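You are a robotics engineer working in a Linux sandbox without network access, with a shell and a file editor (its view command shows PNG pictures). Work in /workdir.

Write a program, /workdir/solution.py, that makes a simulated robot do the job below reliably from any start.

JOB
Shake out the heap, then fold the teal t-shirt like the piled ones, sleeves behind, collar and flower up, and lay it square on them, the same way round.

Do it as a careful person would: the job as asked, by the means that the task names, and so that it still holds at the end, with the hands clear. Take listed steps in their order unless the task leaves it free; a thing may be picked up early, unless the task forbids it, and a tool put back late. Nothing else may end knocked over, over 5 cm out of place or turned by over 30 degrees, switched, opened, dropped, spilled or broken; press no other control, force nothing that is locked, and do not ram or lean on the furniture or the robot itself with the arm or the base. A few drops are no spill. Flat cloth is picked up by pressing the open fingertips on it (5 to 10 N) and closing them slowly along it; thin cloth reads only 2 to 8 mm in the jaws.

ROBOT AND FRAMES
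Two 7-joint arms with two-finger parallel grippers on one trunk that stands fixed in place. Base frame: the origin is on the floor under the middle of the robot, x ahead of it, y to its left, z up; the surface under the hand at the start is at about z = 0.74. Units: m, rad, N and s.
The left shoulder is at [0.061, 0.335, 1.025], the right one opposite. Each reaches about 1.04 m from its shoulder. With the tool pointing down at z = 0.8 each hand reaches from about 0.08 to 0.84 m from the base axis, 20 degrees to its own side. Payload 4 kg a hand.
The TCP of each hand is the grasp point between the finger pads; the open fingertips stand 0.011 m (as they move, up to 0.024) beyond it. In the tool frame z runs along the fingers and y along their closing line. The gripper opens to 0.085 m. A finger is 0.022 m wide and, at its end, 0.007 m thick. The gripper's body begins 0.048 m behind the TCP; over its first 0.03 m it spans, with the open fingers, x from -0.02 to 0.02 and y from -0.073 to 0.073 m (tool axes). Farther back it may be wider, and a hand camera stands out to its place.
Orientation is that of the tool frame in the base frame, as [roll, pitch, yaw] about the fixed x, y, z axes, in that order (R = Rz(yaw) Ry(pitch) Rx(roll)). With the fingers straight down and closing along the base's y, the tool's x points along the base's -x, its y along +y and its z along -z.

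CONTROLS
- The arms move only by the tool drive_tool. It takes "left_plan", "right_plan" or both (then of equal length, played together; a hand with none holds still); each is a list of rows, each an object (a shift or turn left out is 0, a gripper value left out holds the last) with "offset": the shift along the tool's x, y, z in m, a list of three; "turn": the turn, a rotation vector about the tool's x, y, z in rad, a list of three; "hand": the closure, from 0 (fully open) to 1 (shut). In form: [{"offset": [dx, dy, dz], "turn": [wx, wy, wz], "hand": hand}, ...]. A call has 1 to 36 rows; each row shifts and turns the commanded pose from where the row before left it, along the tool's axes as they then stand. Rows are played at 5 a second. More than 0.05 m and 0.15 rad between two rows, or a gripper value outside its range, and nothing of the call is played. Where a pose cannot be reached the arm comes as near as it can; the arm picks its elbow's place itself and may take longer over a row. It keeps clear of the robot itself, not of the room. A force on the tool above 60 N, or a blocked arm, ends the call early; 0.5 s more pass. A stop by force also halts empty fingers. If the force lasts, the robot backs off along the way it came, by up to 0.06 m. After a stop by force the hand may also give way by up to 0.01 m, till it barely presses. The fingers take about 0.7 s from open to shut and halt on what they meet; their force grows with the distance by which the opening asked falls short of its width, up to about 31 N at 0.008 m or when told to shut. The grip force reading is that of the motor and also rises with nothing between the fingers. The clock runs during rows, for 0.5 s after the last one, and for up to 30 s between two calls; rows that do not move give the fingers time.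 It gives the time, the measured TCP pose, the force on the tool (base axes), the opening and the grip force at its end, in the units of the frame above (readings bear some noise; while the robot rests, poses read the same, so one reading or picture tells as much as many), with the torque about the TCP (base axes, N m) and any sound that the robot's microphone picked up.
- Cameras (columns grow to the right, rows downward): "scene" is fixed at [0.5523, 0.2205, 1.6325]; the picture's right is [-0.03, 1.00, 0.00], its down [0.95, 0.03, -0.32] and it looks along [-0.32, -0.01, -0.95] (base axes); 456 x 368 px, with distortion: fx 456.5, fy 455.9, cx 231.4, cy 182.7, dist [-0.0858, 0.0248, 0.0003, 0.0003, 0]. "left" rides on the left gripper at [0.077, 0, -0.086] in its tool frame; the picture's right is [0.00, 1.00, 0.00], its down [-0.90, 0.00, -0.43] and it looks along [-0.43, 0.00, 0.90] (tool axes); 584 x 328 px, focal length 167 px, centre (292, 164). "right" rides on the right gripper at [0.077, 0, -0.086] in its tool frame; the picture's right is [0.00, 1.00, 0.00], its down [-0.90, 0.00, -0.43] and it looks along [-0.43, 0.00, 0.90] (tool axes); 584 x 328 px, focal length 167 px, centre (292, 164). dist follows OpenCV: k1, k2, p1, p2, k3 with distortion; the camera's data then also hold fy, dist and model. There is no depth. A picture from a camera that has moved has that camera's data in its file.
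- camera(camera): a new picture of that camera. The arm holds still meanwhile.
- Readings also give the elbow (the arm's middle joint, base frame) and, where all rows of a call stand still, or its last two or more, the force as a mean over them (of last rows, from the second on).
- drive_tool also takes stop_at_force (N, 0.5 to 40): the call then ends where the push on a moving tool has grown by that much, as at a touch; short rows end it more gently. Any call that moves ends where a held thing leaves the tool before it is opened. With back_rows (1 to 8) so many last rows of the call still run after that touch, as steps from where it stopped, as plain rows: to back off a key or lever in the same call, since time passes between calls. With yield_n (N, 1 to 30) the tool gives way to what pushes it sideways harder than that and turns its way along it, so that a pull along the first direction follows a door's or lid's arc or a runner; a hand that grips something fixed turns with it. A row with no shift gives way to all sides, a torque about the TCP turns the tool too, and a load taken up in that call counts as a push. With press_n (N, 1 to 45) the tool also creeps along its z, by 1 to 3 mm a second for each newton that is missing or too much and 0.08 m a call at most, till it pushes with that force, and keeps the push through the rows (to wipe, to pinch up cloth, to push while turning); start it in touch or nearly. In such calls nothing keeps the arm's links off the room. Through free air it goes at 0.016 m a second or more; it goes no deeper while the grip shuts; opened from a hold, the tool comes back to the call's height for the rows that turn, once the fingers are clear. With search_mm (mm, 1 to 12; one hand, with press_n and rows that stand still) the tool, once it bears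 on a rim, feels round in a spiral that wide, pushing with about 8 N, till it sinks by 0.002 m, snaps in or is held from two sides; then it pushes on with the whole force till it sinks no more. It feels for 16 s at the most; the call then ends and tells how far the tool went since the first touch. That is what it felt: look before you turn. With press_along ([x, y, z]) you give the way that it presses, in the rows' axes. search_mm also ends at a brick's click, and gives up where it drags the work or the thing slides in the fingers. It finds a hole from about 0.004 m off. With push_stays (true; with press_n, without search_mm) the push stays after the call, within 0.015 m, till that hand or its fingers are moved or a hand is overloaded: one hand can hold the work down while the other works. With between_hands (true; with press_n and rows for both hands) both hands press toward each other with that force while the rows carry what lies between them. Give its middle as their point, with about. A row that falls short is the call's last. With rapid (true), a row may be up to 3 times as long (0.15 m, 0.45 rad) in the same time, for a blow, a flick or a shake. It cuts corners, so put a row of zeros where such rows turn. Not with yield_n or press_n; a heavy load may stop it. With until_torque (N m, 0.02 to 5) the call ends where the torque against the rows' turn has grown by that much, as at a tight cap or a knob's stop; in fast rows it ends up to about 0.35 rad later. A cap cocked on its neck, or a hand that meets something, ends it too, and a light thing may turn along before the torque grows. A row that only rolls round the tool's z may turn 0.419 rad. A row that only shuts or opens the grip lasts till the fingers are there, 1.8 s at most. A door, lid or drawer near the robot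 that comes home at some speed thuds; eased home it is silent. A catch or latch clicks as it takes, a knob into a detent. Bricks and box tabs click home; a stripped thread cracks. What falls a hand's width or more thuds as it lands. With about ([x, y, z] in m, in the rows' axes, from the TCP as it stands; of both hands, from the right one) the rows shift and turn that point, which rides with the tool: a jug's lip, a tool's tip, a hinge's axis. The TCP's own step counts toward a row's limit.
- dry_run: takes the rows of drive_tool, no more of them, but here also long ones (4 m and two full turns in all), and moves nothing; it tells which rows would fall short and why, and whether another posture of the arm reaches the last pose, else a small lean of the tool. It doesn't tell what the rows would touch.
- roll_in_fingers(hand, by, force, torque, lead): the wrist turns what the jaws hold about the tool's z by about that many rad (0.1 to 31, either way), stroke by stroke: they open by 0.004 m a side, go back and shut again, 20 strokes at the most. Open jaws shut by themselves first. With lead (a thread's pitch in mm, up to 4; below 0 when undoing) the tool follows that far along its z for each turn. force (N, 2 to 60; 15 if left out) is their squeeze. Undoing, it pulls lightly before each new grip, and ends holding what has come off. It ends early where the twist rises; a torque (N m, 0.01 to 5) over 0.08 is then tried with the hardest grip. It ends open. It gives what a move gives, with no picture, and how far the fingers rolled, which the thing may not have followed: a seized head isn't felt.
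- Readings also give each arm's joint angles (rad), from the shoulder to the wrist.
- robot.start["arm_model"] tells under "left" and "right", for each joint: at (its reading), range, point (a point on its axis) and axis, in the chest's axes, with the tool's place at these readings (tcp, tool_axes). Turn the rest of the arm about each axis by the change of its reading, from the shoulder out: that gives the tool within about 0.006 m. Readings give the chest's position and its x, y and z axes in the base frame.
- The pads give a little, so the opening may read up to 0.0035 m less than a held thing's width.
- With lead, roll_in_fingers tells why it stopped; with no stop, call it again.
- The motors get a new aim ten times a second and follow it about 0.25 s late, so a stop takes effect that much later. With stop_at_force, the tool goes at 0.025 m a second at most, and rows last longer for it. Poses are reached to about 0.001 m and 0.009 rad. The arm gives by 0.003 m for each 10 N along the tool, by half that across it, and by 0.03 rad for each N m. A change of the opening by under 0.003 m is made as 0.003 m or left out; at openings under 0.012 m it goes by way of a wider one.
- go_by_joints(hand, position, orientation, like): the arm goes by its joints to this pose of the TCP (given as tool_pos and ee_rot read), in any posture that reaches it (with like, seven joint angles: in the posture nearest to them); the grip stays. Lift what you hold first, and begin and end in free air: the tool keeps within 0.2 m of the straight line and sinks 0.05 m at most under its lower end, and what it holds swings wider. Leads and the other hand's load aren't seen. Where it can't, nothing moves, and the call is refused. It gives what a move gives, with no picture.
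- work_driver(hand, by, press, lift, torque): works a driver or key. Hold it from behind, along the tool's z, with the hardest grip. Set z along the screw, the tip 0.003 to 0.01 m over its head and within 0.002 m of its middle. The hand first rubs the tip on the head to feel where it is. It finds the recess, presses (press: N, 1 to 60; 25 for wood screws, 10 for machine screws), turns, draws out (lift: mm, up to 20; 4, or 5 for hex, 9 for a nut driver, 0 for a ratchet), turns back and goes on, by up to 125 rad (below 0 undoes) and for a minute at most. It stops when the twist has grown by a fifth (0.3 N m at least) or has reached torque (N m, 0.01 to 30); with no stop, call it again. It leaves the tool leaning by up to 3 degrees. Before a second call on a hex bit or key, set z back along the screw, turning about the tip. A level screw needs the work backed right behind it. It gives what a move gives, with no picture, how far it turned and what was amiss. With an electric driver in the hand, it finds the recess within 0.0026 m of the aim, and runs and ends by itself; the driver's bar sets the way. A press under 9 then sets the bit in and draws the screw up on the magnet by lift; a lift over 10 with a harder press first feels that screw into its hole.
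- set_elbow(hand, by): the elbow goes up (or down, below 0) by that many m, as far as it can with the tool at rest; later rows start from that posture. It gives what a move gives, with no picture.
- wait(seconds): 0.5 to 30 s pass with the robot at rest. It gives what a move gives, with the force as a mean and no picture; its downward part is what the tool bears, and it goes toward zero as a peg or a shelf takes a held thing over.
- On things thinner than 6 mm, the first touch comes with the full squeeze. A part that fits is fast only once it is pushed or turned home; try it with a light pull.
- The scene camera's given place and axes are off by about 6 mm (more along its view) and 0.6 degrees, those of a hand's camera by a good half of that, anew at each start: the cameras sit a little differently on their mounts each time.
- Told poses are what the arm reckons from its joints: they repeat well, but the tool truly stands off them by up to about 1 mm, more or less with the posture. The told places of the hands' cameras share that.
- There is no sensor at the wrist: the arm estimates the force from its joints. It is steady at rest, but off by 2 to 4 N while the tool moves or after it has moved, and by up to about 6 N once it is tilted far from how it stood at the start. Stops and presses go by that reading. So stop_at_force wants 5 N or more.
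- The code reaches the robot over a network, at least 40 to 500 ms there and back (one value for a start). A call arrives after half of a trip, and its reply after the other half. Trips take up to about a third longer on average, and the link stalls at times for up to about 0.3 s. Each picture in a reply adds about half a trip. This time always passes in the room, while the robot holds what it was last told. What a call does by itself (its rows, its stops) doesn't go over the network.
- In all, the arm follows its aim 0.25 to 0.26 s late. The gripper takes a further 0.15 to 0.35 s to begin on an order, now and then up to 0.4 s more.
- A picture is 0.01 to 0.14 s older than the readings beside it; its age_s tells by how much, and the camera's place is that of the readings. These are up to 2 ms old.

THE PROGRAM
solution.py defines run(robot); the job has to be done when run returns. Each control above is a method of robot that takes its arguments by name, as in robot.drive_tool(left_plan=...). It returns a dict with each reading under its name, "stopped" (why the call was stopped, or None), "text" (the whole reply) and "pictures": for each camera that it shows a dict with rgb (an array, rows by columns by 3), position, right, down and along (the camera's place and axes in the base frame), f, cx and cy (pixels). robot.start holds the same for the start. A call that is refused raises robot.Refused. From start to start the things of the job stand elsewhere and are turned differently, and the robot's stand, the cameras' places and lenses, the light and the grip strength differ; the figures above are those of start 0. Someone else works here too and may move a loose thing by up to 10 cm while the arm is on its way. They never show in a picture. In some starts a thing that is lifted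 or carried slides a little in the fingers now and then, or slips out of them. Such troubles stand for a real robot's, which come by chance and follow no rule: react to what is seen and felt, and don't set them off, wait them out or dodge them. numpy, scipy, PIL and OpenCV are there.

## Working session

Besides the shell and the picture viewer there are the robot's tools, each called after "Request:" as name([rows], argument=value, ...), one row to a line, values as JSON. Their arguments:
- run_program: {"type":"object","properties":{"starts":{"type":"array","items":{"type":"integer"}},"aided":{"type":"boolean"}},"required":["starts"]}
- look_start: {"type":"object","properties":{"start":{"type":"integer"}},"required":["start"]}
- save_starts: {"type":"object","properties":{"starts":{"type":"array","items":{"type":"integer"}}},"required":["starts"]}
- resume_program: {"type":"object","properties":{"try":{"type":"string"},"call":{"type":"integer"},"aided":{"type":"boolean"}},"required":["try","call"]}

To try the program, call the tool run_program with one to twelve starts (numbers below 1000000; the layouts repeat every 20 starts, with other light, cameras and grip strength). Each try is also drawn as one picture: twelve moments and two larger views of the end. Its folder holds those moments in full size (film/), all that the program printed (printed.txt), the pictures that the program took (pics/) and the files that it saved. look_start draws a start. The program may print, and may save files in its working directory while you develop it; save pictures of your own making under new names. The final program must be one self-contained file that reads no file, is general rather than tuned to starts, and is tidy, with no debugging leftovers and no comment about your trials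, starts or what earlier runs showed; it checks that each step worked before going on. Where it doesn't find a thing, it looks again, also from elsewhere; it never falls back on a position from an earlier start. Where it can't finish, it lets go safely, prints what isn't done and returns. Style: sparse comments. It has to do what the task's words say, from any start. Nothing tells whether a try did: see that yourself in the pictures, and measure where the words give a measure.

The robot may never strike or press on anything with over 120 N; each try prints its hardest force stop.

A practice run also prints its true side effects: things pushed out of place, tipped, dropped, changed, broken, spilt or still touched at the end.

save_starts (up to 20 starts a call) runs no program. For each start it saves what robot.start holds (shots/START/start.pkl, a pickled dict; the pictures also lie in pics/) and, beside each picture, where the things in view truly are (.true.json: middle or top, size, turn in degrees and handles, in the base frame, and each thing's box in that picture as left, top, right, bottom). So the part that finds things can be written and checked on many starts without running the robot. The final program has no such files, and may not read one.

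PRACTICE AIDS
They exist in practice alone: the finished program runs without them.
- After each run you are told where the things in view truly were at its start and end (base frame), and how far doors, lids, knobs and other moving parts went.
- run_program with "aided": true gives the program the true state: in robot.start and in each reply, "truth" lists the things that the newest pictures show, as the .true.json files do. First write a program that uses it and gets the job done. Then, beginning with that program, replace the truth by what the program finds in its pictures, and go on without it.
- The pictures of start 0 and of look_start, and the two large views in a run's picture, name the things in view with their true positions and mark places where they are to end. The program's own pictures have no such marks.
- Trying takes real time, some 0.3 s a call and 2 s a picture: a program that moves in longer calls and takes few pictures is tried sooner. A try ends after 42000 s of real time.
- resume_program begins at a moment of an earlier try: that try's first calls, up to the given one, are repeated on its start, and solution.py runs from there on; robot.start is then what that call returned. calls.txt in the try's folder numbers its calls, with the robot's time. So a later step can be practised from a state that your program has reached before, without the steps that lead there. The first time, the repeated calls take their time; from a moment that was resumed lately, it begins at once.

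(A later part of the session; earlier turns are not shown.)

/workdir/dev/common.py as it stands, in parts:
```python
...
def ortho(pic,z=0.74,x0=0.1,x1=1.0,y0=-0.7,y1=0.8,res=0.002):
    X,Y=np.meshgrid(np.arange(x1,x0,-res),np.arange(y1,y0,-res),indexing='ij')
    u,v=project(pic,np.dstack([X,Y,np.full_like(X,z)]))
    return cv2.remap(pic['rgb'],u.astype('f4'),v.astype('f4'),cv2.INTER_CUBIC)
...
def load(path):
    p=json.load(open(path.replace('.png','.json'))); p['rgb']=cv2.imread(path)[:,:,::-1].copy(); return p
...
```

View /tmp/o.png

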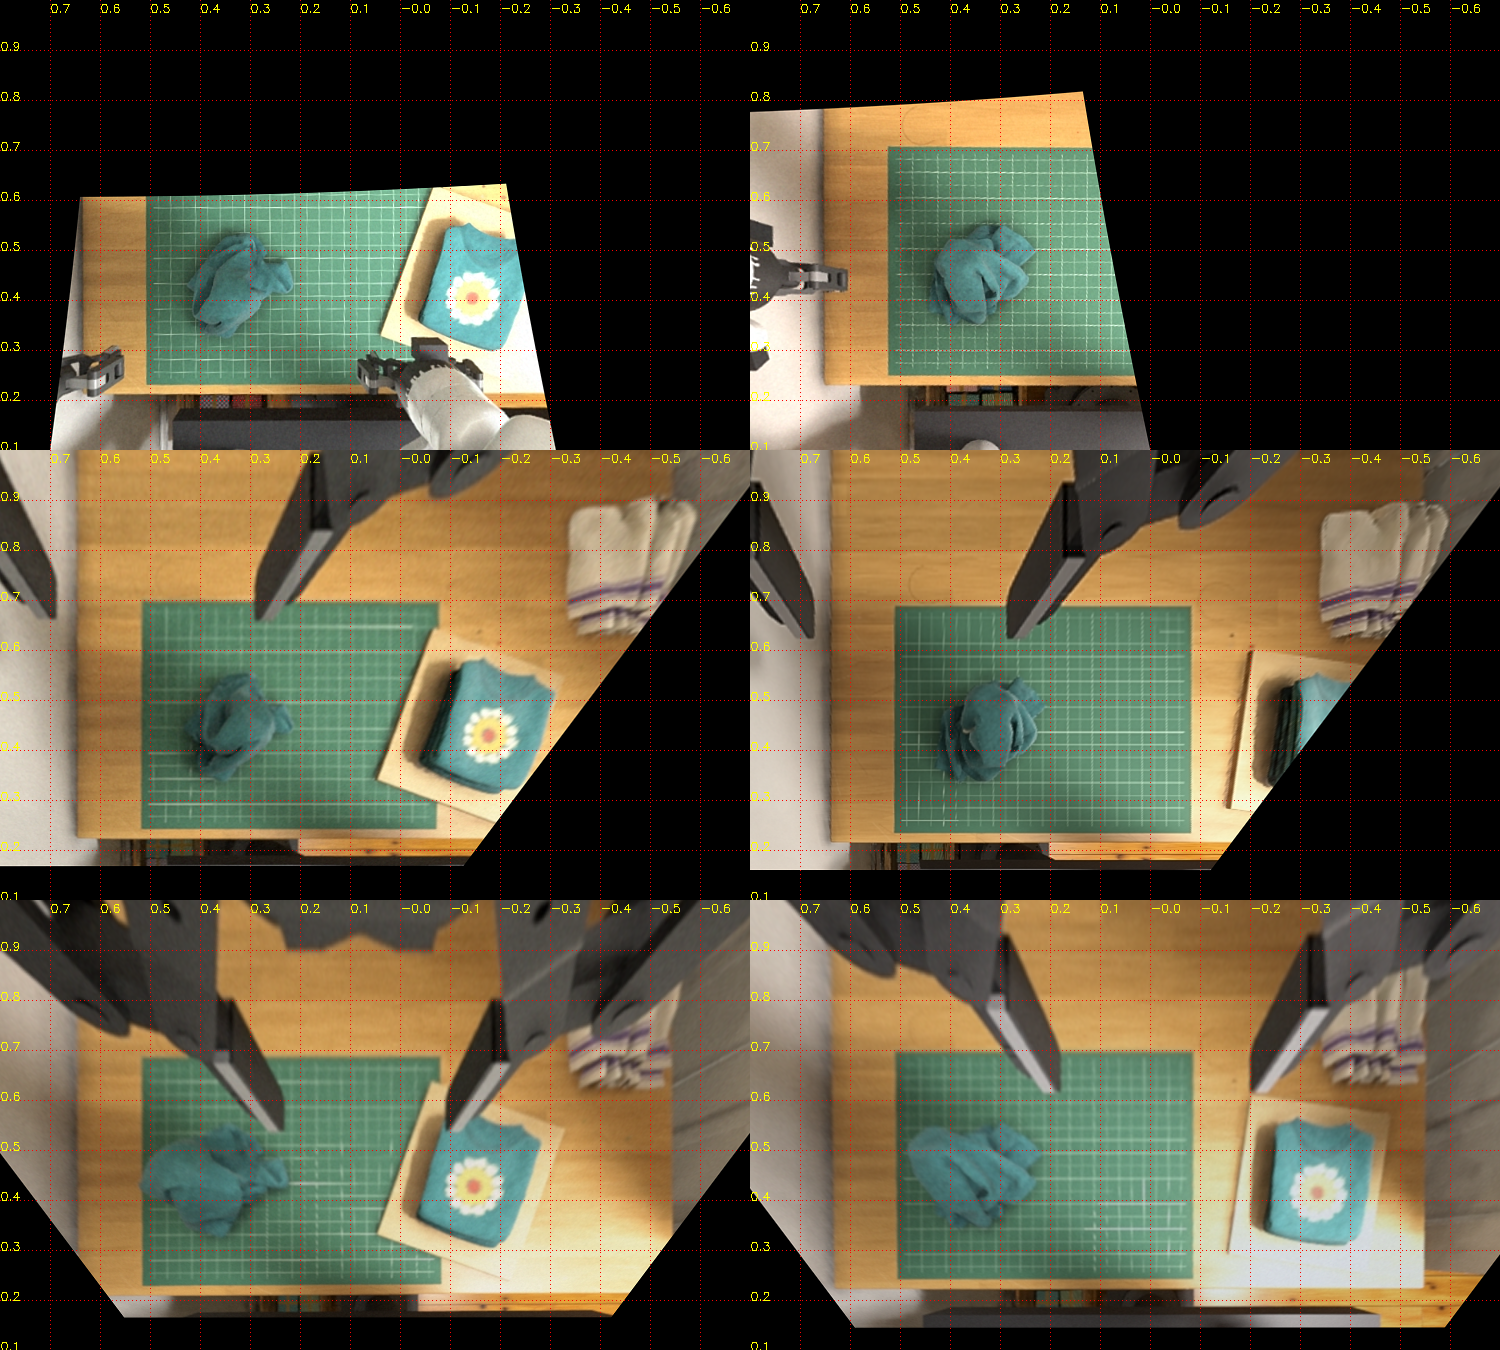

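```bash
cd /workdir; cat > dev/lib0.py <<'E'
import json, time
import cv2
import numpy as np
from scipy.spatial.transform import Rotation as Rot

TABLE = 0.74
HANDS = ("left", "right")
DOWN = np.diag([-1.0, 1.0, -1.0])

def down(yaw=0.0, pitch=0.0, roll=0.0):
    return Rot.from_euler("z", yaw).as_matrix() @ Rot.from_euler("y", -pitch).as_matrix() @ Rot.from_euler("x", roll).as_matrix() @ DOWN

def axes(z, x):
    z = np.array(z, float); z /= np.linalg.norm(z)
    x = np.array(x, float); x -= z * (x @ z); x /= np.linalg.norm(x)
    return np.column_stack([x, np.cross(z, x), z])

class Rig:
    def __init__(self, robot):
        self.robot = robot
        self.last = robot.start
        self.t0 = time.time()
    def pos(self, h): return np.array(self.last[h + "_tool_pos"])
    def rot(self, h): return Rot.from_euler("xyz", self.last[h + "_ee_rot"]).as_matrix()
    def width(self, h): return self.last[h + "_gripper_width"]
    def log(self, tag):
        r = self.last
        s = f"[{r['time_s']:.1f} rt{time.time()-self.t0:.0f}] {tag} stop={r.get('stopped')}"
        for h in HANDS:
            s += f"\n    {h[0]} p={r[h+'_tool_pos']} F={r[h+'_force']} w={r[h+'_gripper_width']} g={r[h+'_gripper_force']} q={np.round(r[h+'_joint angles'],2).tolist()} e={np.round(r[h+'_elbow'],2).tolist()}"
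        print(s)
    def play(self, paths, **opt):
        n = max(len(p) for p in paths.values())
        for i in range(0, n, 36):
            plans = {}
            for h, path in paths.items():
                p, R = (self.pos(h), self.rot(h)) if i == 0 else path[min(i, len(path)) - 1][:2]
                rows = []
                for k in range(i, min(n, i + 36)):
                    q, S, g = path[min(k, len(path) - 1)]
                    row = {"offset": (R.T @ (q - p)).tolist(), "turn": Rot.from_matrix(R.T @ S).as_rotvec().tolist()}
                    if g is not None: row["hand"] = float(g)
                    rows.append(row); p, R = q, S
                plans[h + "_plan"] = rows
            self.last = self.robot.drive_tool(**plans, **opt)
            if self.last["stopped"]: break
        return self.last
    def move(self, step=0.04, turn=0.14, opt={}, **goals):
        """goals: hand=[(p,R,grip),...] with equal counts."""
        goals = {h: (g if isinstance(g, list) else [g]) for h, g in goals.items()}
        cur = {h: (self.pos(h), self.rot(h)) for h in goals}
        paths = {h: [] for h in goals}
        for k in range(max(len(g) for g in goals.values())):
            n = 1; seg = {}
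            for h, g in goals.items():
                p, R, grip = g[min(k, len(g) - 1)]
                p = cur[h][0] if p is None else np.array(p, float)
                R = cur[h][1] if R is None else R
                w = Rot.from_matrix(cur[h][1].T @ R).as_rotvec()
                seg[h] = (p, R, w, grip)
                n = max(n, int(np.ceil(np.linalg.norm(p - cur[h][0]) / step)), int(np.ceil(np.linalg.norm(w) / turn)))
            for h, (p, R, w, grip) in seg.items():
                for i in range(1, n + 1):
                    paths[h].append((cur[h][0] + (p - cur[h][0]) * i / n, cur[h][1] @ Rot.from_rotvec(w * i / n).as_matrix(), grip))
                cur[h] = (p, R)
        return self.play(paths, **opt)
    def grip(self, rows=4, opt={}, **g):
        self.last = self.robot.drive_tool(**{h + "_plan": [{"hand": float(v)}] * rows for h, v in g.items()}, **opt)
        return self.last
    def look(self, cam, name=None):
        r = self.robot.camera(camera=cam)
        pic = r["pictures"][cam]
        if name:
            cv2.imwrite(f"{name}_{cam}.png", np.ascontiguousarray(pic["rgb"][:, :, ::-1]))
            json.dump({k: (v.tolist() if hasattr(v, "tolist") else v) for k, v in pic.items() if k != "rgb"}, open(f"{name}_{cam}.json", "w"))
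        for t in r.get("truth", []):
            if t["name"] == "teal t-shirt": print("   truth", name, {k: v for k, v in t.items() if k not in ("name", "box")})
        return pic
E
cat > dev/e1.py <<'E'
def run(robot):
    g = Rig(robot)
    g.move(left=((0.435, 0.33, 0.95), DOWN, 0), right=((0.45, -0.2, 1.05), DOWN, 0)); g.log("above")
    print(g.last["text"], list(g.last.keys()), list(g.last['pictures']))
    g.look("left", "a")
    g.move(left=((0.435, 0.33, 0.79), DOWN, 0), step=0.03); g.log("down")
    g.grip(left=1, rows=5); g.log("shut")
    g.move(left=((0.5, 0.25, 1.30), down(0, 0.5), None), right=((0.5, -0.15, 1.0), axes((0, 1, -0.3), (0,0,1)), 0)); g.log("up")
    g.look("right", "b"); g.look("scene", "b"); g.look("left", "b")
    p = g.pos("left"); R = g.rot("left")
    path = []
    for i in range(4):
        path += [(p + (0, 0, -0.12), R, None), (p + (0, 0, -0.12), R, None), (p, R, None), (p, R, None)]
    g.play({"left": path}, rapid=True); g.log("shaken")
    g.look("right", "c"); g.look("scene", "c")
    g.last = robot.wait(seconds=2); g.log("wait")
    g.look("right", "d")
E
cat dev/lib0.py dev/e1.py > solution.py
```

```text
(no output)
```

Request:
run_program(starts=[0], aided=true)

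```text
start 0: the program ran to its end; ended at 26 s after 13 calls; force stops 0; side effects: fair tee is still touched; picture: runs/003_start0/film.png
truly, at the start (base frame, m): teal t-shirt middle [0.435, 0.339, 0.775], its own corners (two of the hem, then the upper outer ends) [[0.442, 0.383, 0.741], [0.462, 0.333, 0.742], [0.445, 0.223, 0.741], [0.377, 0.379, 0.741]], the middle of its top edge [0.434, 0.309, 0.797], 18% lying open; folded teal t-shirt middle [0.442, -0.136, 0.78], turned -109.0 degrees; folded teal t-shirt middle [0.436, -0.142, 0.759], turned -111.0 degrees; pile board middle [0.439, -0.14, 0.744], turned -110.0 degrees
truly, at the end (base frame, m): teal t-shirt middle [0.515, 0.25, 1.221], its own corners (two of the hem, then the upper outer ends) [[0.582, 0.269, 1.072], [0.544, 0.267, 1.132], [0.527, 0.193, 1.185], [0.449, 0.224, 1.106]], the middle of its top edge [0.507, 0.249, 1.286], 13% lying open; folded teal t-shirt middle [0.442, -0.136, 0.78], turned -109.0 degrees; folded teal t-shirt middle [0.436, -0.142, 0.759], turned -111.0 degrees; pile board middle [0.439, -0.14, 0.744], turned -110.0 degrees
 1.227], 'corners': [[0.615, 0.194, 1.184], [0.554, 0.323, 1.117], [0.434, 0.286, 1.118], [0.455, 0.21, 1.191]], 'top_z': 1.336, 'own_corners': [[0.584, 0.271, 1.077], [0.554, 0.263, 1.137], [0.533, 0.19, 1.188], [0.438, 0.259, 1.118]], 'lies_open': 0.13, 'neck': [0.507, 0.249, 1.285]}
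   truth b {'centre': [0.517, 0.253, 1.227], 'corners': [[0.615, 0.195, 1.183], [0.551, 0.325, 1.117], [0.432, 0.286, 1.118], [0.454, 0.21, 1.192]], 'top_z': 1.336, 'own_corners': [[0.583, 0.274, 1.077], [0.552, 0.264, 1.137], [0.533, 0.19, 1.188], [0.436, 0.259, 1.118]], 'lies_open': 0.14, 'neck': [0.507, 0.249, 1.285]}
   truth b {'centre': [0.517, 0.252, 1.227], 'corners': [[0.614, 0.195, 1.182], [0.551, 0.326, 1.117], [0.432, 0.285, 1.117], [0.454, 0.21, 1.192]], 'top_z': 1.336, 'own_corners': [[0.58, 0.274, 1.077], [0.551, 0.264, 1.137], [0.533, 0.19, 1.187], [0.436, 0.258, 1.118]], 'lies_open': 0.13, 'neck': [0.507, 0.249, 1.285]}
[21.5 rt509] shaken stop=None
    l p=[0.4995, 0.2517, 1.2994] F=[-0.7, 0.4, -3.3] w=0.0088 g=30.4 q=[1.47, 0.38, 1.98, 1.16, -0.56, 1.62, -2.86] e=[0.09, 0.17, 1.41]
    r p=[0.5, -0.1501, 1.0002] F=[-0.3, -0.4, 3.0] w=0.0852 g=0.1 q=[-0.14, 0.7, 0.18, 1.82, -1.24, 1.57, 2.58] e=[0.33, -0.37, 1.34]
   truth c {'centre': [0.515, 0.25, 1.22], 'corners': [[0.598, 0.188, 1.175], [0.568, 0.332, 1.123], [0.424, 0.259, 1.106], [0.562, 0.168, 1.174]], 'top_z': 1.336, 'own_corners': [[0.581, 0.27, 1.071], [0.544, 0.267, 1.131], [0.527, 0.193, 1.184], [0.448, 0.224, 1.105]], 'lies_open': 0.13, 'neck': [0.507, 0.249, 1.285]}
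   truth c {'centre': [0.515, 0.25, 1.221], 'corners': [[0.598, 0.188, 1.175], [0.568, 0.332, 1.124], [0.424, 0.258, 1.106], [0.562, 0.168, 1.175]], 'top_z': 1.337, 'own_corners': [[0.581, 0.27, 1.072], [0.544, 0.267, 1.132], [0.527, 0.193, 1.184], [0.45, 0.223, 1.106]], 'lies_open': 0.13, 'neck': [0.507, 0.249, 1.286]}
[25.3 rt620] wait stop=None
    l p=[0.4995, 0.2517, 1.3002] F=[-0.3, 0.5, -3.4] w=0.0088 g=30.3 q=[1.46, 0.38, 1.98, 1.15, -0.56, 1.63, -2.87] e=[0.09, 0.17, 1.41]
    r p=[0.5, -0.1501, 1.0002] F=[-0.3, -0.4, 3.0] w=0.0852 g=0.1 q=[-0.14, 0.7, 0.18, 1.82, -1.24, 1.57, 2.58] e=[0.33, -0.37, 1.34]
   truth d {'centre': [0.515, 0.25, 1.221], 'corners': [[0.598, 0.188, 1.176], [0.569, 0.331, 1.124], [0.424, 0.259, 1.106], [0.562, 0.168, 1.175]], 'top_z': 1.337, 'own_corners': [[0.582, 0.269, 1.072], [0.544, 0.267, 1.132], [0.527, 0.193, 1.185], [0.449, 0.223, 1.106]], 'lies_open': 0.13, 'neck': [0.507, 0.249, 1.286]}
```

```bash
cd /workdir; ls runs/003_start0 runs/003_start0/*/; cat runs/003_start0/calls.txt; head -c 4500 runs/003_start0/printed.txt
```

```text
runs/003_start0:
a_left.json
a_left.png
b_left.json
b_left.png
b_right.json
b_right.png
b_scene.json
b_scene.png
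c_right.json
c_right.png
c_scene.json
c_scene.png
calls.txt
d_right.json
d_right.png
film
film.png
pics
printed.txt
solution.py

runs/003_start0/film/:
00_0s.png
01_6s.png
02_6s.png
03_14s.png
04_14s.png
05_15s.png
06_15s.png
07_22s.png
08_22s.png
09_22s.png
10_22s.png
11_26s.png

runs/003_start0/pics/:
000_left.json
000_left.png
000_right.json
000_right.png
000_scene.json
000_scene.png
002_left.json
002_left.png
008_right.json
008_right.png
009_scene.json
009_scene.png
010_left.json
010_left.png
013_right.json
013_right.png
014_scene.json
014_scene.png
016_right.json
016_right.png
1 2.8 s drive_tool
2 3.1 s camera
3 6.0 s drive_tool
4 9.9 s drive_tool
5 13.9 s drive_tool
6 14.2 s camera
7 14.7 s camera
8 15.2 s camera
9 21.5 s drive_tool
10 21.9 s camera
11 22.4 s camera
12 25.3 s wait
13 25.6 s camera
[2.8 rt8] above stop=None
    l p=[0.4345, 0.3308, 0.9501] F=[-0.6, 1.0, -1.6] w=0.0852 g=0.1 q=[0.38, 0.28, 0.49, 1.89, -0.15, 1.0, -2.97] e=[0.17, 0.29, 1.43]
    r p=[0.45, -0.1994, 1.0496] F=[-0.9, -0.3, 0.1] w=0.0852 g=0.1 q=[0.42, 0.25, 0.14, 1.56, -0.04, 1.34, 2.86] e=[0.16, -0.29, 1.43]
time_s: 2.8
left_tool_pos: [0.4345, 0.3308, 0.9501]
left_ee_rot: [-3.141, 0.0, -3.142]
left_force: [-0.6, 1.0, -1.6]
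left_ft_torque: [-0.14, 0.09, 0.0]
left_gripper_width: 0.0852
left_gripper_force: 0.1
left_joint angles: [0.379, 0.278, 0.487, 1.894, -0.154, 1.005, -2.967]
left_elbow: [0.172, 0.2921, 1.4292]
right_tool_pos: [0.45, -0.1994, 1.0496]
right_ee_rot: [3.14, -0.002, 3.139]
right_force: [-0.9, -0.3, 0.1]
right_ft_torque: [-0.14, -0.05, -0.09]
right_gripper_width: 0.0852
right_gripper_force: 0.1
right_joint angles: [0.422, 0.251, 0.136, 1.555, -0.037, 1.337, 2.857]
right_elbow: [0.1588, -0.2921, 1.432]
left joints allow a turn about the tool's z of: [6.283, -1.222]
right joints allow a turn about the tool's z of: [6.283, -0.175]
chest position: [-0.0, 0.0, 1.0246]
chest axes: [[1.0, 0.0, 0.0], [0.0, 1.0, 0.0], [0.0, 0.0, 1.0]] ['stopped', 'text', 'time_s', 'left_tool_pos', 'left_ee_rot', 'left_force', 'left_ft_torque', 'left_gripper_width', 'left_gripper_force', 'left_joint angles', 'left_elbow', 'right_tool_pos', 'right_ee_rot', 'right_force', 'right_ft_torque', 'right_gripper_width', 'right_gripper_force', 'right_joint angles', 'right_elbow', "left joints allow a turn about the tool's z of", "right joints allow a turn about the tool's z of", 'chest position', 'chest axes', 'truth', 'pictures'] []
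   truth a {'centre': [0.435, 0.339, 0.775], 'corners': [[0.541, 0.31, 0.742], [0.436, 0.432, 0.747], [0.331, 0.348, 0.747], [0.441, 0.219, 0.751]], 'top_z': 0.857, 'own_corners': [[0.442, 0.383, 0.741], [0.462, 0.333, 0.742], [0.445, 0.223, 0.741], [0.377, 0.379, 0.741]], 'lies_open': 0.18, 'neck': [0.434, 0.309, 0.797]}
[6.0 rt40] down stop=None
    l p=[0.4356, 0.3294, 0.79] F=[0.5, 1.0, 0.4] w=0.0852 g=0.3 q=[0.26, 0.59, 0.35, 2.09, -0.39, 0.52, -2.75] e=[0.29, 0.28, 1.37]
    r p=[0.4508, -0.1995, 1.0498] F=[0.0, -0.5, 0.0] w=0.0852 g=0.0 q=[0.42, 0.25, 0.14, 1.55, -0.04, 1.34, 2.86] e=[0.16, -0.29, 1.43]
[9.9 rt138] shut stop=None
    l p=[0.4352, 0.3291, 0.7905] F=[0.5, 1.8, 0.1] w=0.0088 g=30.6 q=[0.26, 0.59, 0.36, 2.09, -0.39, 0.52, -2.75] e=[0.29, 0.27, 1.37]
    r p=[0.4508, -0.1996, 1.0498] F=[0.0, -0.5, 0.1] w=0.0852 g=0.0 q=[0.42, 0.25, 0.14, 1.55, -0.04, 1.34, 2.86] e=[0.16, -0.29, 1.43]
[13.9 rt252] up stop=None
    l p=[0.4997, 0.2516, 1.2997] F=[-0.6, 0.6, -1.6] w=0.0088 g=30.8 q=[1.49, 0.36, 1.95, 1.16, -0.52, 1.61, -2.89] e=[0.09, 0.18, 1.42]
    r p=[0.4993, -0.1501, 1.0] F=[0.1, -1.0, 3.0] w=0.0852 g=0.1 q=[-0.14, 0.7, 0.18, 1.82, -1.24, 1.57, 2.58] e=[0.33, -0.37, 1.34]
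   truth b {'centre': [0.518, 0.252, 1.227], 'corners': [[0.615, 0.194, 1.184], [0.554, 0.323, 1.117], [0.434, 0.286, 1.118], [0.455, 0.21, 1.191]], 'top_z': 1.336, 'own_corners': [[0.584, 0.271, 1.077], [0.554, 0.263, 1.137], [0.533, 0.19, 1.188], [0.438, 0.259, 1.118]], 'lies_open': 0.13, 'neck': [0.507, 0.249, 1.285]}
   truth b {'centre': [0.517, 0.253, 1.227], 'corners': [[0.615, 0.195, 1.183], [0.551, 0.325, 1.117], [0.432, 0.286, 1.118], [0.454, 0.21, 1.192]], 'top_z': 1.336, 'own_corners': [[0.583, 0.274, 1.077], [0.552, 0.264, 1.137], [0.533, 0.19, 1.188], [0.436, 0.259, 1.118]], 'lies_open': 0.14, 'neck': [0.507, 0.249, 1.285]}
   truth b {'centre': [0.517, 0.252, 1.227], 'corners': [[0.614, 0.195, 1.182], [0.551, 0.326, 1.117], [0.432, 0.285, 1.117], [0.454, 0.21, 1.192]], 'top_z': 1.336, 'own_corners': [[0.58, 0.274, 1.077], [0.551, 0.264, 1.137], [0.533, 0.19, 1.187], [0.436, 0.258, 1.118]], 'lies_open': 0.13, 'neck': [0.507, 0.249, 1.285]}
[21.5 rt509] shaken stop=None
    l p=[0.4995, 0.2517, 1.2994] F=[-0.7, 0.4, -3.3] w=0.0088 g=30.4 q=[1.47, 0.38, 1.98, 1.16, -0.56, 1.62, -2.86] e=[0.09, 0.17, 1.41]
    r p=[0.5, -0.1501, 1.0002] F=[-0.3, -0.4, 3.0] w=0.0852 g=0.1 q=[-0.14, 0.7, 0.18, 1.82, -1.24, 1.57, 2.58] e=[0.33, -0.37, 1.34]
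   truth c {'centre': [0.515, 0.25, 1.22], 'corners': [[0.598, 0.188, 1.175], [0.568, 0.332, 1.123], [0.424, 0.259, 1.106], [0.562, 0.168, 1.174]], 'top_z': 1.336, 'own_corners': [[0.581, 0.27, 1.071], [0.544, 0.267, 1.131], [0.527, 0.193, 1.184], [0.448, 0.224, 1.105]], 'lies_open': 0.13, 'neck': [0.507, 0.249, 1.285]}
   truth c {'centre': [0.515, 0.25, 1.221], 'corners': [[0.598, 0.188, 1.
```

View /workdir/runs/003_start0/film.png

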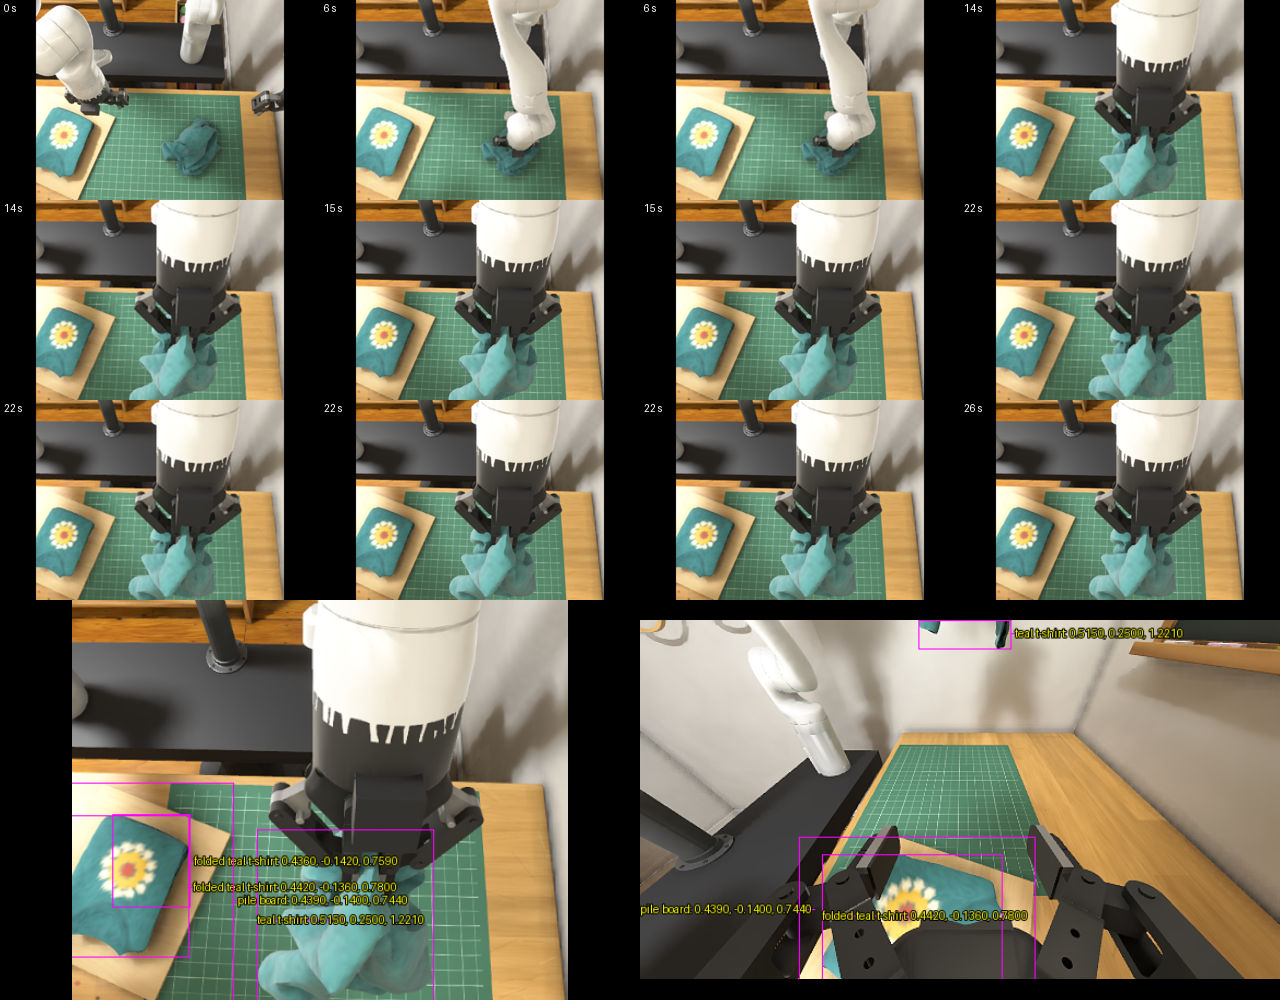

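```bash
cd /workdir; which gcc cc g++ clang tcc rustc go as ld make; python3 -c "
import pkgutil; print([m.name for m in pkgutil.iter_modules() if 'site-packages' in str(m.module_finder)])"; lscpu | egrep 'Model name|MHz|Flags' | cut -c1-900; python3 - <<'E'
import cv2,numpy as np
a=cv2.imread('/workdir/runs/003_start0/a_left.png'); b=cv2.imread('/workdir/runs/003_start0/b_left.png')
s=cv2.imread('/workdir/shots/17/pics/000_scene.png')[120:260,90:230]; t=cv2.imread('/workdir/shots/18/pics/000_scene.png')[110:270,0:140]
top=np.hstack([cv2.resize(a[60:260,190:390],(600,600),interpolation=cv2.INTER_CUBIC),cv2.resize(s,(600,600),interpolation=cv2.INTER_CUBIC),cv2.resize(t,(525,600),interpolation=cv2.INTER_CUBIC)])
cv2.imwrite('/tmp/a.png',top)
E
```

```text
['OpenGL', 'PIL', 'absl', 'etils', 'fsspec', 'glfw', 'importlib_resources', 'mujoco', 'numpy', 'scipy', 'typing_extensions', 'zipp']which: no gcc in (/usr/local/sbin:/usr/local/bin:/usr/sbin:/usr/bin:/sbin:/bin)
which: no cc in (/usr/local/sbin:/usr/local/bin:/usr/sbin:/usr/bin:/sbin:/bin)
which: no g++ in (/usr/local/sbin:/usr/local/bin:/usr/sbin:/usr/bin:/sbin:/bin)
which: no clang in (/usr/local/sbin:/usr/local/bin:/usr/sbin:/usr/bin:/sbin:/bin)
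which: no tcc in (/usr/local/sbin:/usr/local/bin:/usr/sbin:/usr/bin:/sbin:/bin)
which: no rustc in (/usr/local/sbin:/usr/local/bin:/usr/sbin:/usr/bin:/sbin:/bin)
which: no go in (/usr/local/sbin:/usr/local/bin:/usr/sbin:/usr/bin:/sbin:/bin)
which: no as in (/usr/local/sbin:/usr/local/bin:/usr/sbin:/usr/bin:/sbin:/bin)
which: no ld in (/usr/local/sbin:/usr/local/bin:/usr/sbin:/usr/bin:/sbin:/bin)
which: no make in (/usr/local/sbin:/usr/local/bin:/usr/sbin:/usr/bin:/sbin:/bin)
bash: lscpu: command not found
```

View /tmp/a.png

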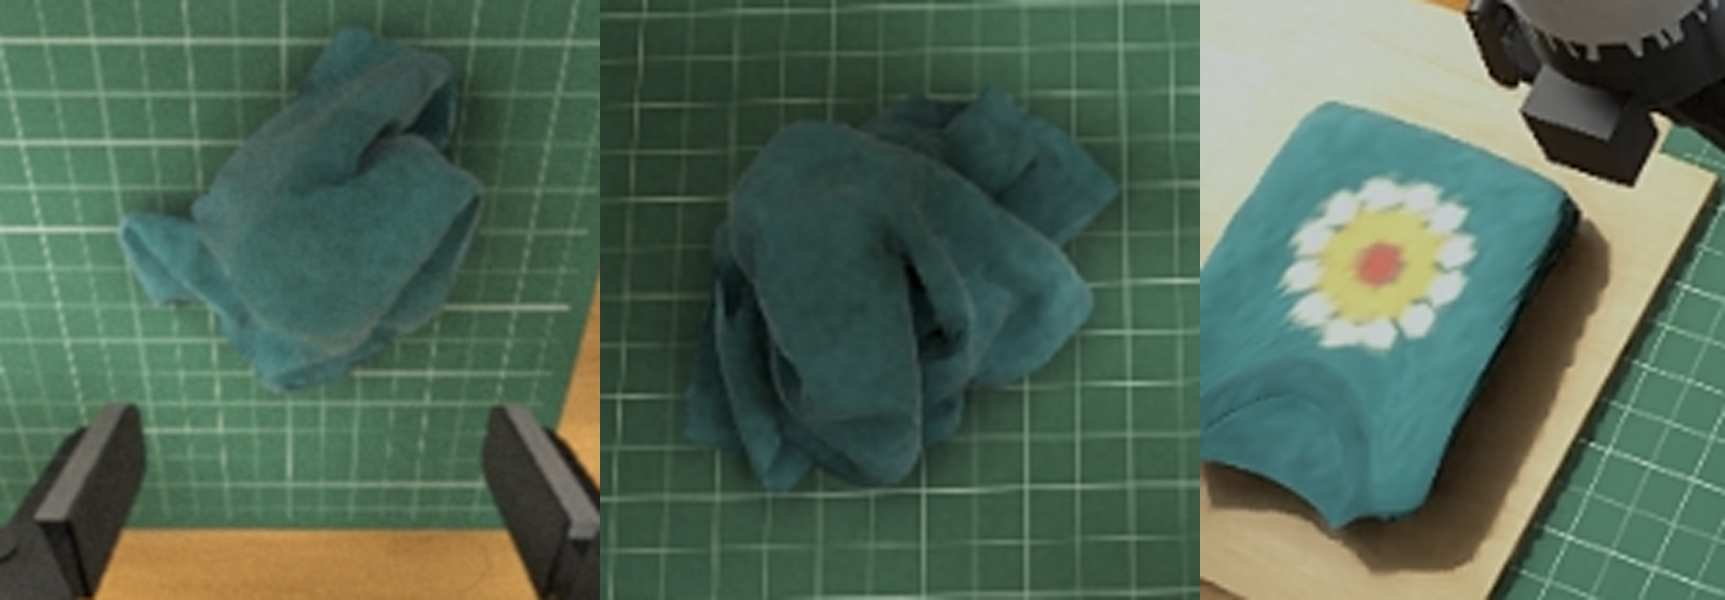

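```bash
cd /workdir; cat > /tmp/seg.py <<'E'
import sys; sys.path.insert(0,'/workdir/dev')
from common import *
out=[]
for i in range(20):
    s=pickle.load(open(f'shots/{i}/start.pkl','rb'))
    line=f'{i:2d}'
    for c in ('scene','left','right'):
        p=s['pictures'][c]
        def stat(x0,x1,y0,y1,z):
            im=ortho(p,z,x0,x1,y0,y1).astype('f4'); im=cv2.GaussianBlur(im,(0,0),1)+4
            L=np.log(im); a=L[...,2]-L[...,1]; b=L[...,1]-L[...,0]
            return np.median(a),np.median(b),np.median(im[...,1])
        line+=' | '+' '.join('(%.2f %.2f %3d)'%stat(*r) for r in [(0.3,0.55,0.08,0.18,0.74),(0.39,0.48,0.28,0.38,0.79)])
    print(line)
E
python3 /tmp/seg.py
```

```text
 0 | (-0.19 0.39 179) (-0.05 0.46 115) | (-0.22 0.36 150) (-0.07 0.40 104) | (-0.22 0.36 144) (-0.04 0.45 110)
 1 | (-0.26 0.32 139) (-0.07 0.40 103) | (-0.27 0.33 116) (-0.09 0.43  68) | (-0.23 0.36 119) (-0.03 0.40  94)
 2 | (-0.26 0.31  99) (-0.09 0.40  62) | (-0.25 0.33 112) (-0.08 0.42  65) | (-0.26 0.33 140) (-0.06 0.38  96)
 3 | (-0.18 0.40 129) (0.01 0.49  89) | (-0.17 0.40 114) (0.02 0.50  77) | (-0.22 0.34 119) (-0.02 0.44  91)
 4 | (-0.20 0.40 121) (-0.01 0.47  87) | (-0.22 0.34 116) (-0.06 0.44  57) | (-0.22 0.37 112) (-0.01 0.42  87)
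 5 | (-0.27 0.30 164) (-0.10 0.38 112) | (-0.24 0.35 141) (-0.07 0.44  94) | (-0.25 0.35 154) (-0.06 0.44 124)
 6 | (-0.16 0.38 115) (0.02 0.45  87) | (-0.13 0.42 114) (0.04 0.47  74) | (-0.17 0.38 107) (0.03 0.47  87)
 7 | (-0.22 0.40 119) (-0.04 0.44  91) | (-0.21 0.39 118) (-0.03 0.46  73) | (-0.21 0.39 134) (-0.01 0.46 115)
 8 | (-0.23 0.34 125) (-0.07 0.42  85) | (-0.14 0.43 120) (0.01 0.47  76) | (-0.21 0.35  93) (-0.00 0.45  72)
 9 | (-0.21 0.34 177) (-0.03 0.43 140) | (-0.21 0.34 148) (-0.04 0.43 103) | (-0.19 0.35 152) (-0.00 0.47 124)
10 | (-0.18 0.40 150) (-0.02 0.47  79) | (-0.22 0.36 123) (-0.06 0.44  62) | (-0.23 0.38 131) (-0.04 0.42  80)
11 | (-0.21 0.40 150) (-0.04 0.45 100) | (-0.21 0.40 103) (-0.04 0.51  60) | (-0.23 0.40 131) (-0.03 0.43  98)
12 | (-0.23 0.37 143) (-0.04 0.46  82) | (-0.23 0.36 112) (-0.06 0.49  55) | (-0.25 0.36 126) (-0.05 0.43 100)
13 | (-0.20 0.38 159) (-0.05 0.46 120) | (-0.22 0.34 139) (-0.06 0.39 101) | (-0.17 0.40 150) (0.01 0.50 124)
14 | (-0.24 0.37  97) (-0.04 0.45  61) | (-0.23 0.30  98) (-0.04 0.40  56) | (-0.22 0.35 127) (-0.01 0.41  90)
15 | (-0.28 0.32 117) (-0.09 0.40  83) | (-0.25 0.31 114) (-0.08 0.42  59) | (-0.26 0.35 143) (-0.06 0.39 111)
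16 | (-0.23 0.31 115) (-0.05 0.41  91) | (-0.24 0.32 137) (-0.07 0.42  93) | (-0.25 0.34 166) (-0.06 0.46 138)
17 | (-0.23 0.38 120) (-0.07 0.45  72) | (-0.20 0.39 128) (-0.05 0.45  74) | (-0.22 0.37 134) (-0.06 0.46  72)
18 | (-0.20 0.41 121) (-0.02 0.52  70) | (-0.23 0.37 141) (-0.06 0.42  72) | (-0.25 0.33 152) (-0.05 0.42 116)
19 | (-0.11 0.47 153) (0.07 0.57 127) | (-0.16 0.40 149) (0.02 0.46 106) | (-0.16 0.38 169) (0.02 0.49 149)
```

```bash
cd /workdir; cat > dev/e2.py <<'E'
def run(robot):
    import os
    g = Rig(robot)
    print("T0", time.strftime("%H:%M:%S"), os.cpu_count())
    g.move(left=((0.47, 0.33, 1.0), down(-3.0), 0), right=((0.47, -0.2, 1.0), down(-3.0), 0), step=0.14, turn=0.44, opt=dict(rapid=True)); g.log("above")
    g.look("left", "a"); g.look("right", "a"); g.look("scene", "a")
    g.move(left=((0.62, 0.40, 0.78), down(-3.0), 0.5), step=0.14, opt=dict(rapid=True)); g.log("low")
    g.move(left=((0.62, 0.40, 0.745), down(-3.0), 0.5), step=0.005, opt=dict(stop_at_force=6)); g.log("touch")
    g.last = robot.drive_tool(left_plan=[{"hand": v} for v in (0.5, 0.6, 0.7, 0.8, 0.9, 1.0, 1.0)], press_n=7); g.log("pinch")
    print(g.last["text"][:300])
    g.move(left=((0.62, 0.40, 0.9), down(-3.0), None), step=0.049); g.log("up")
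    g.look("left", "b")
    print("T1", time.strftime("%H:%M:%S"))
E
cat dev/lib0.py dev/e2.py > solution.py
```

```text
(no output)
```

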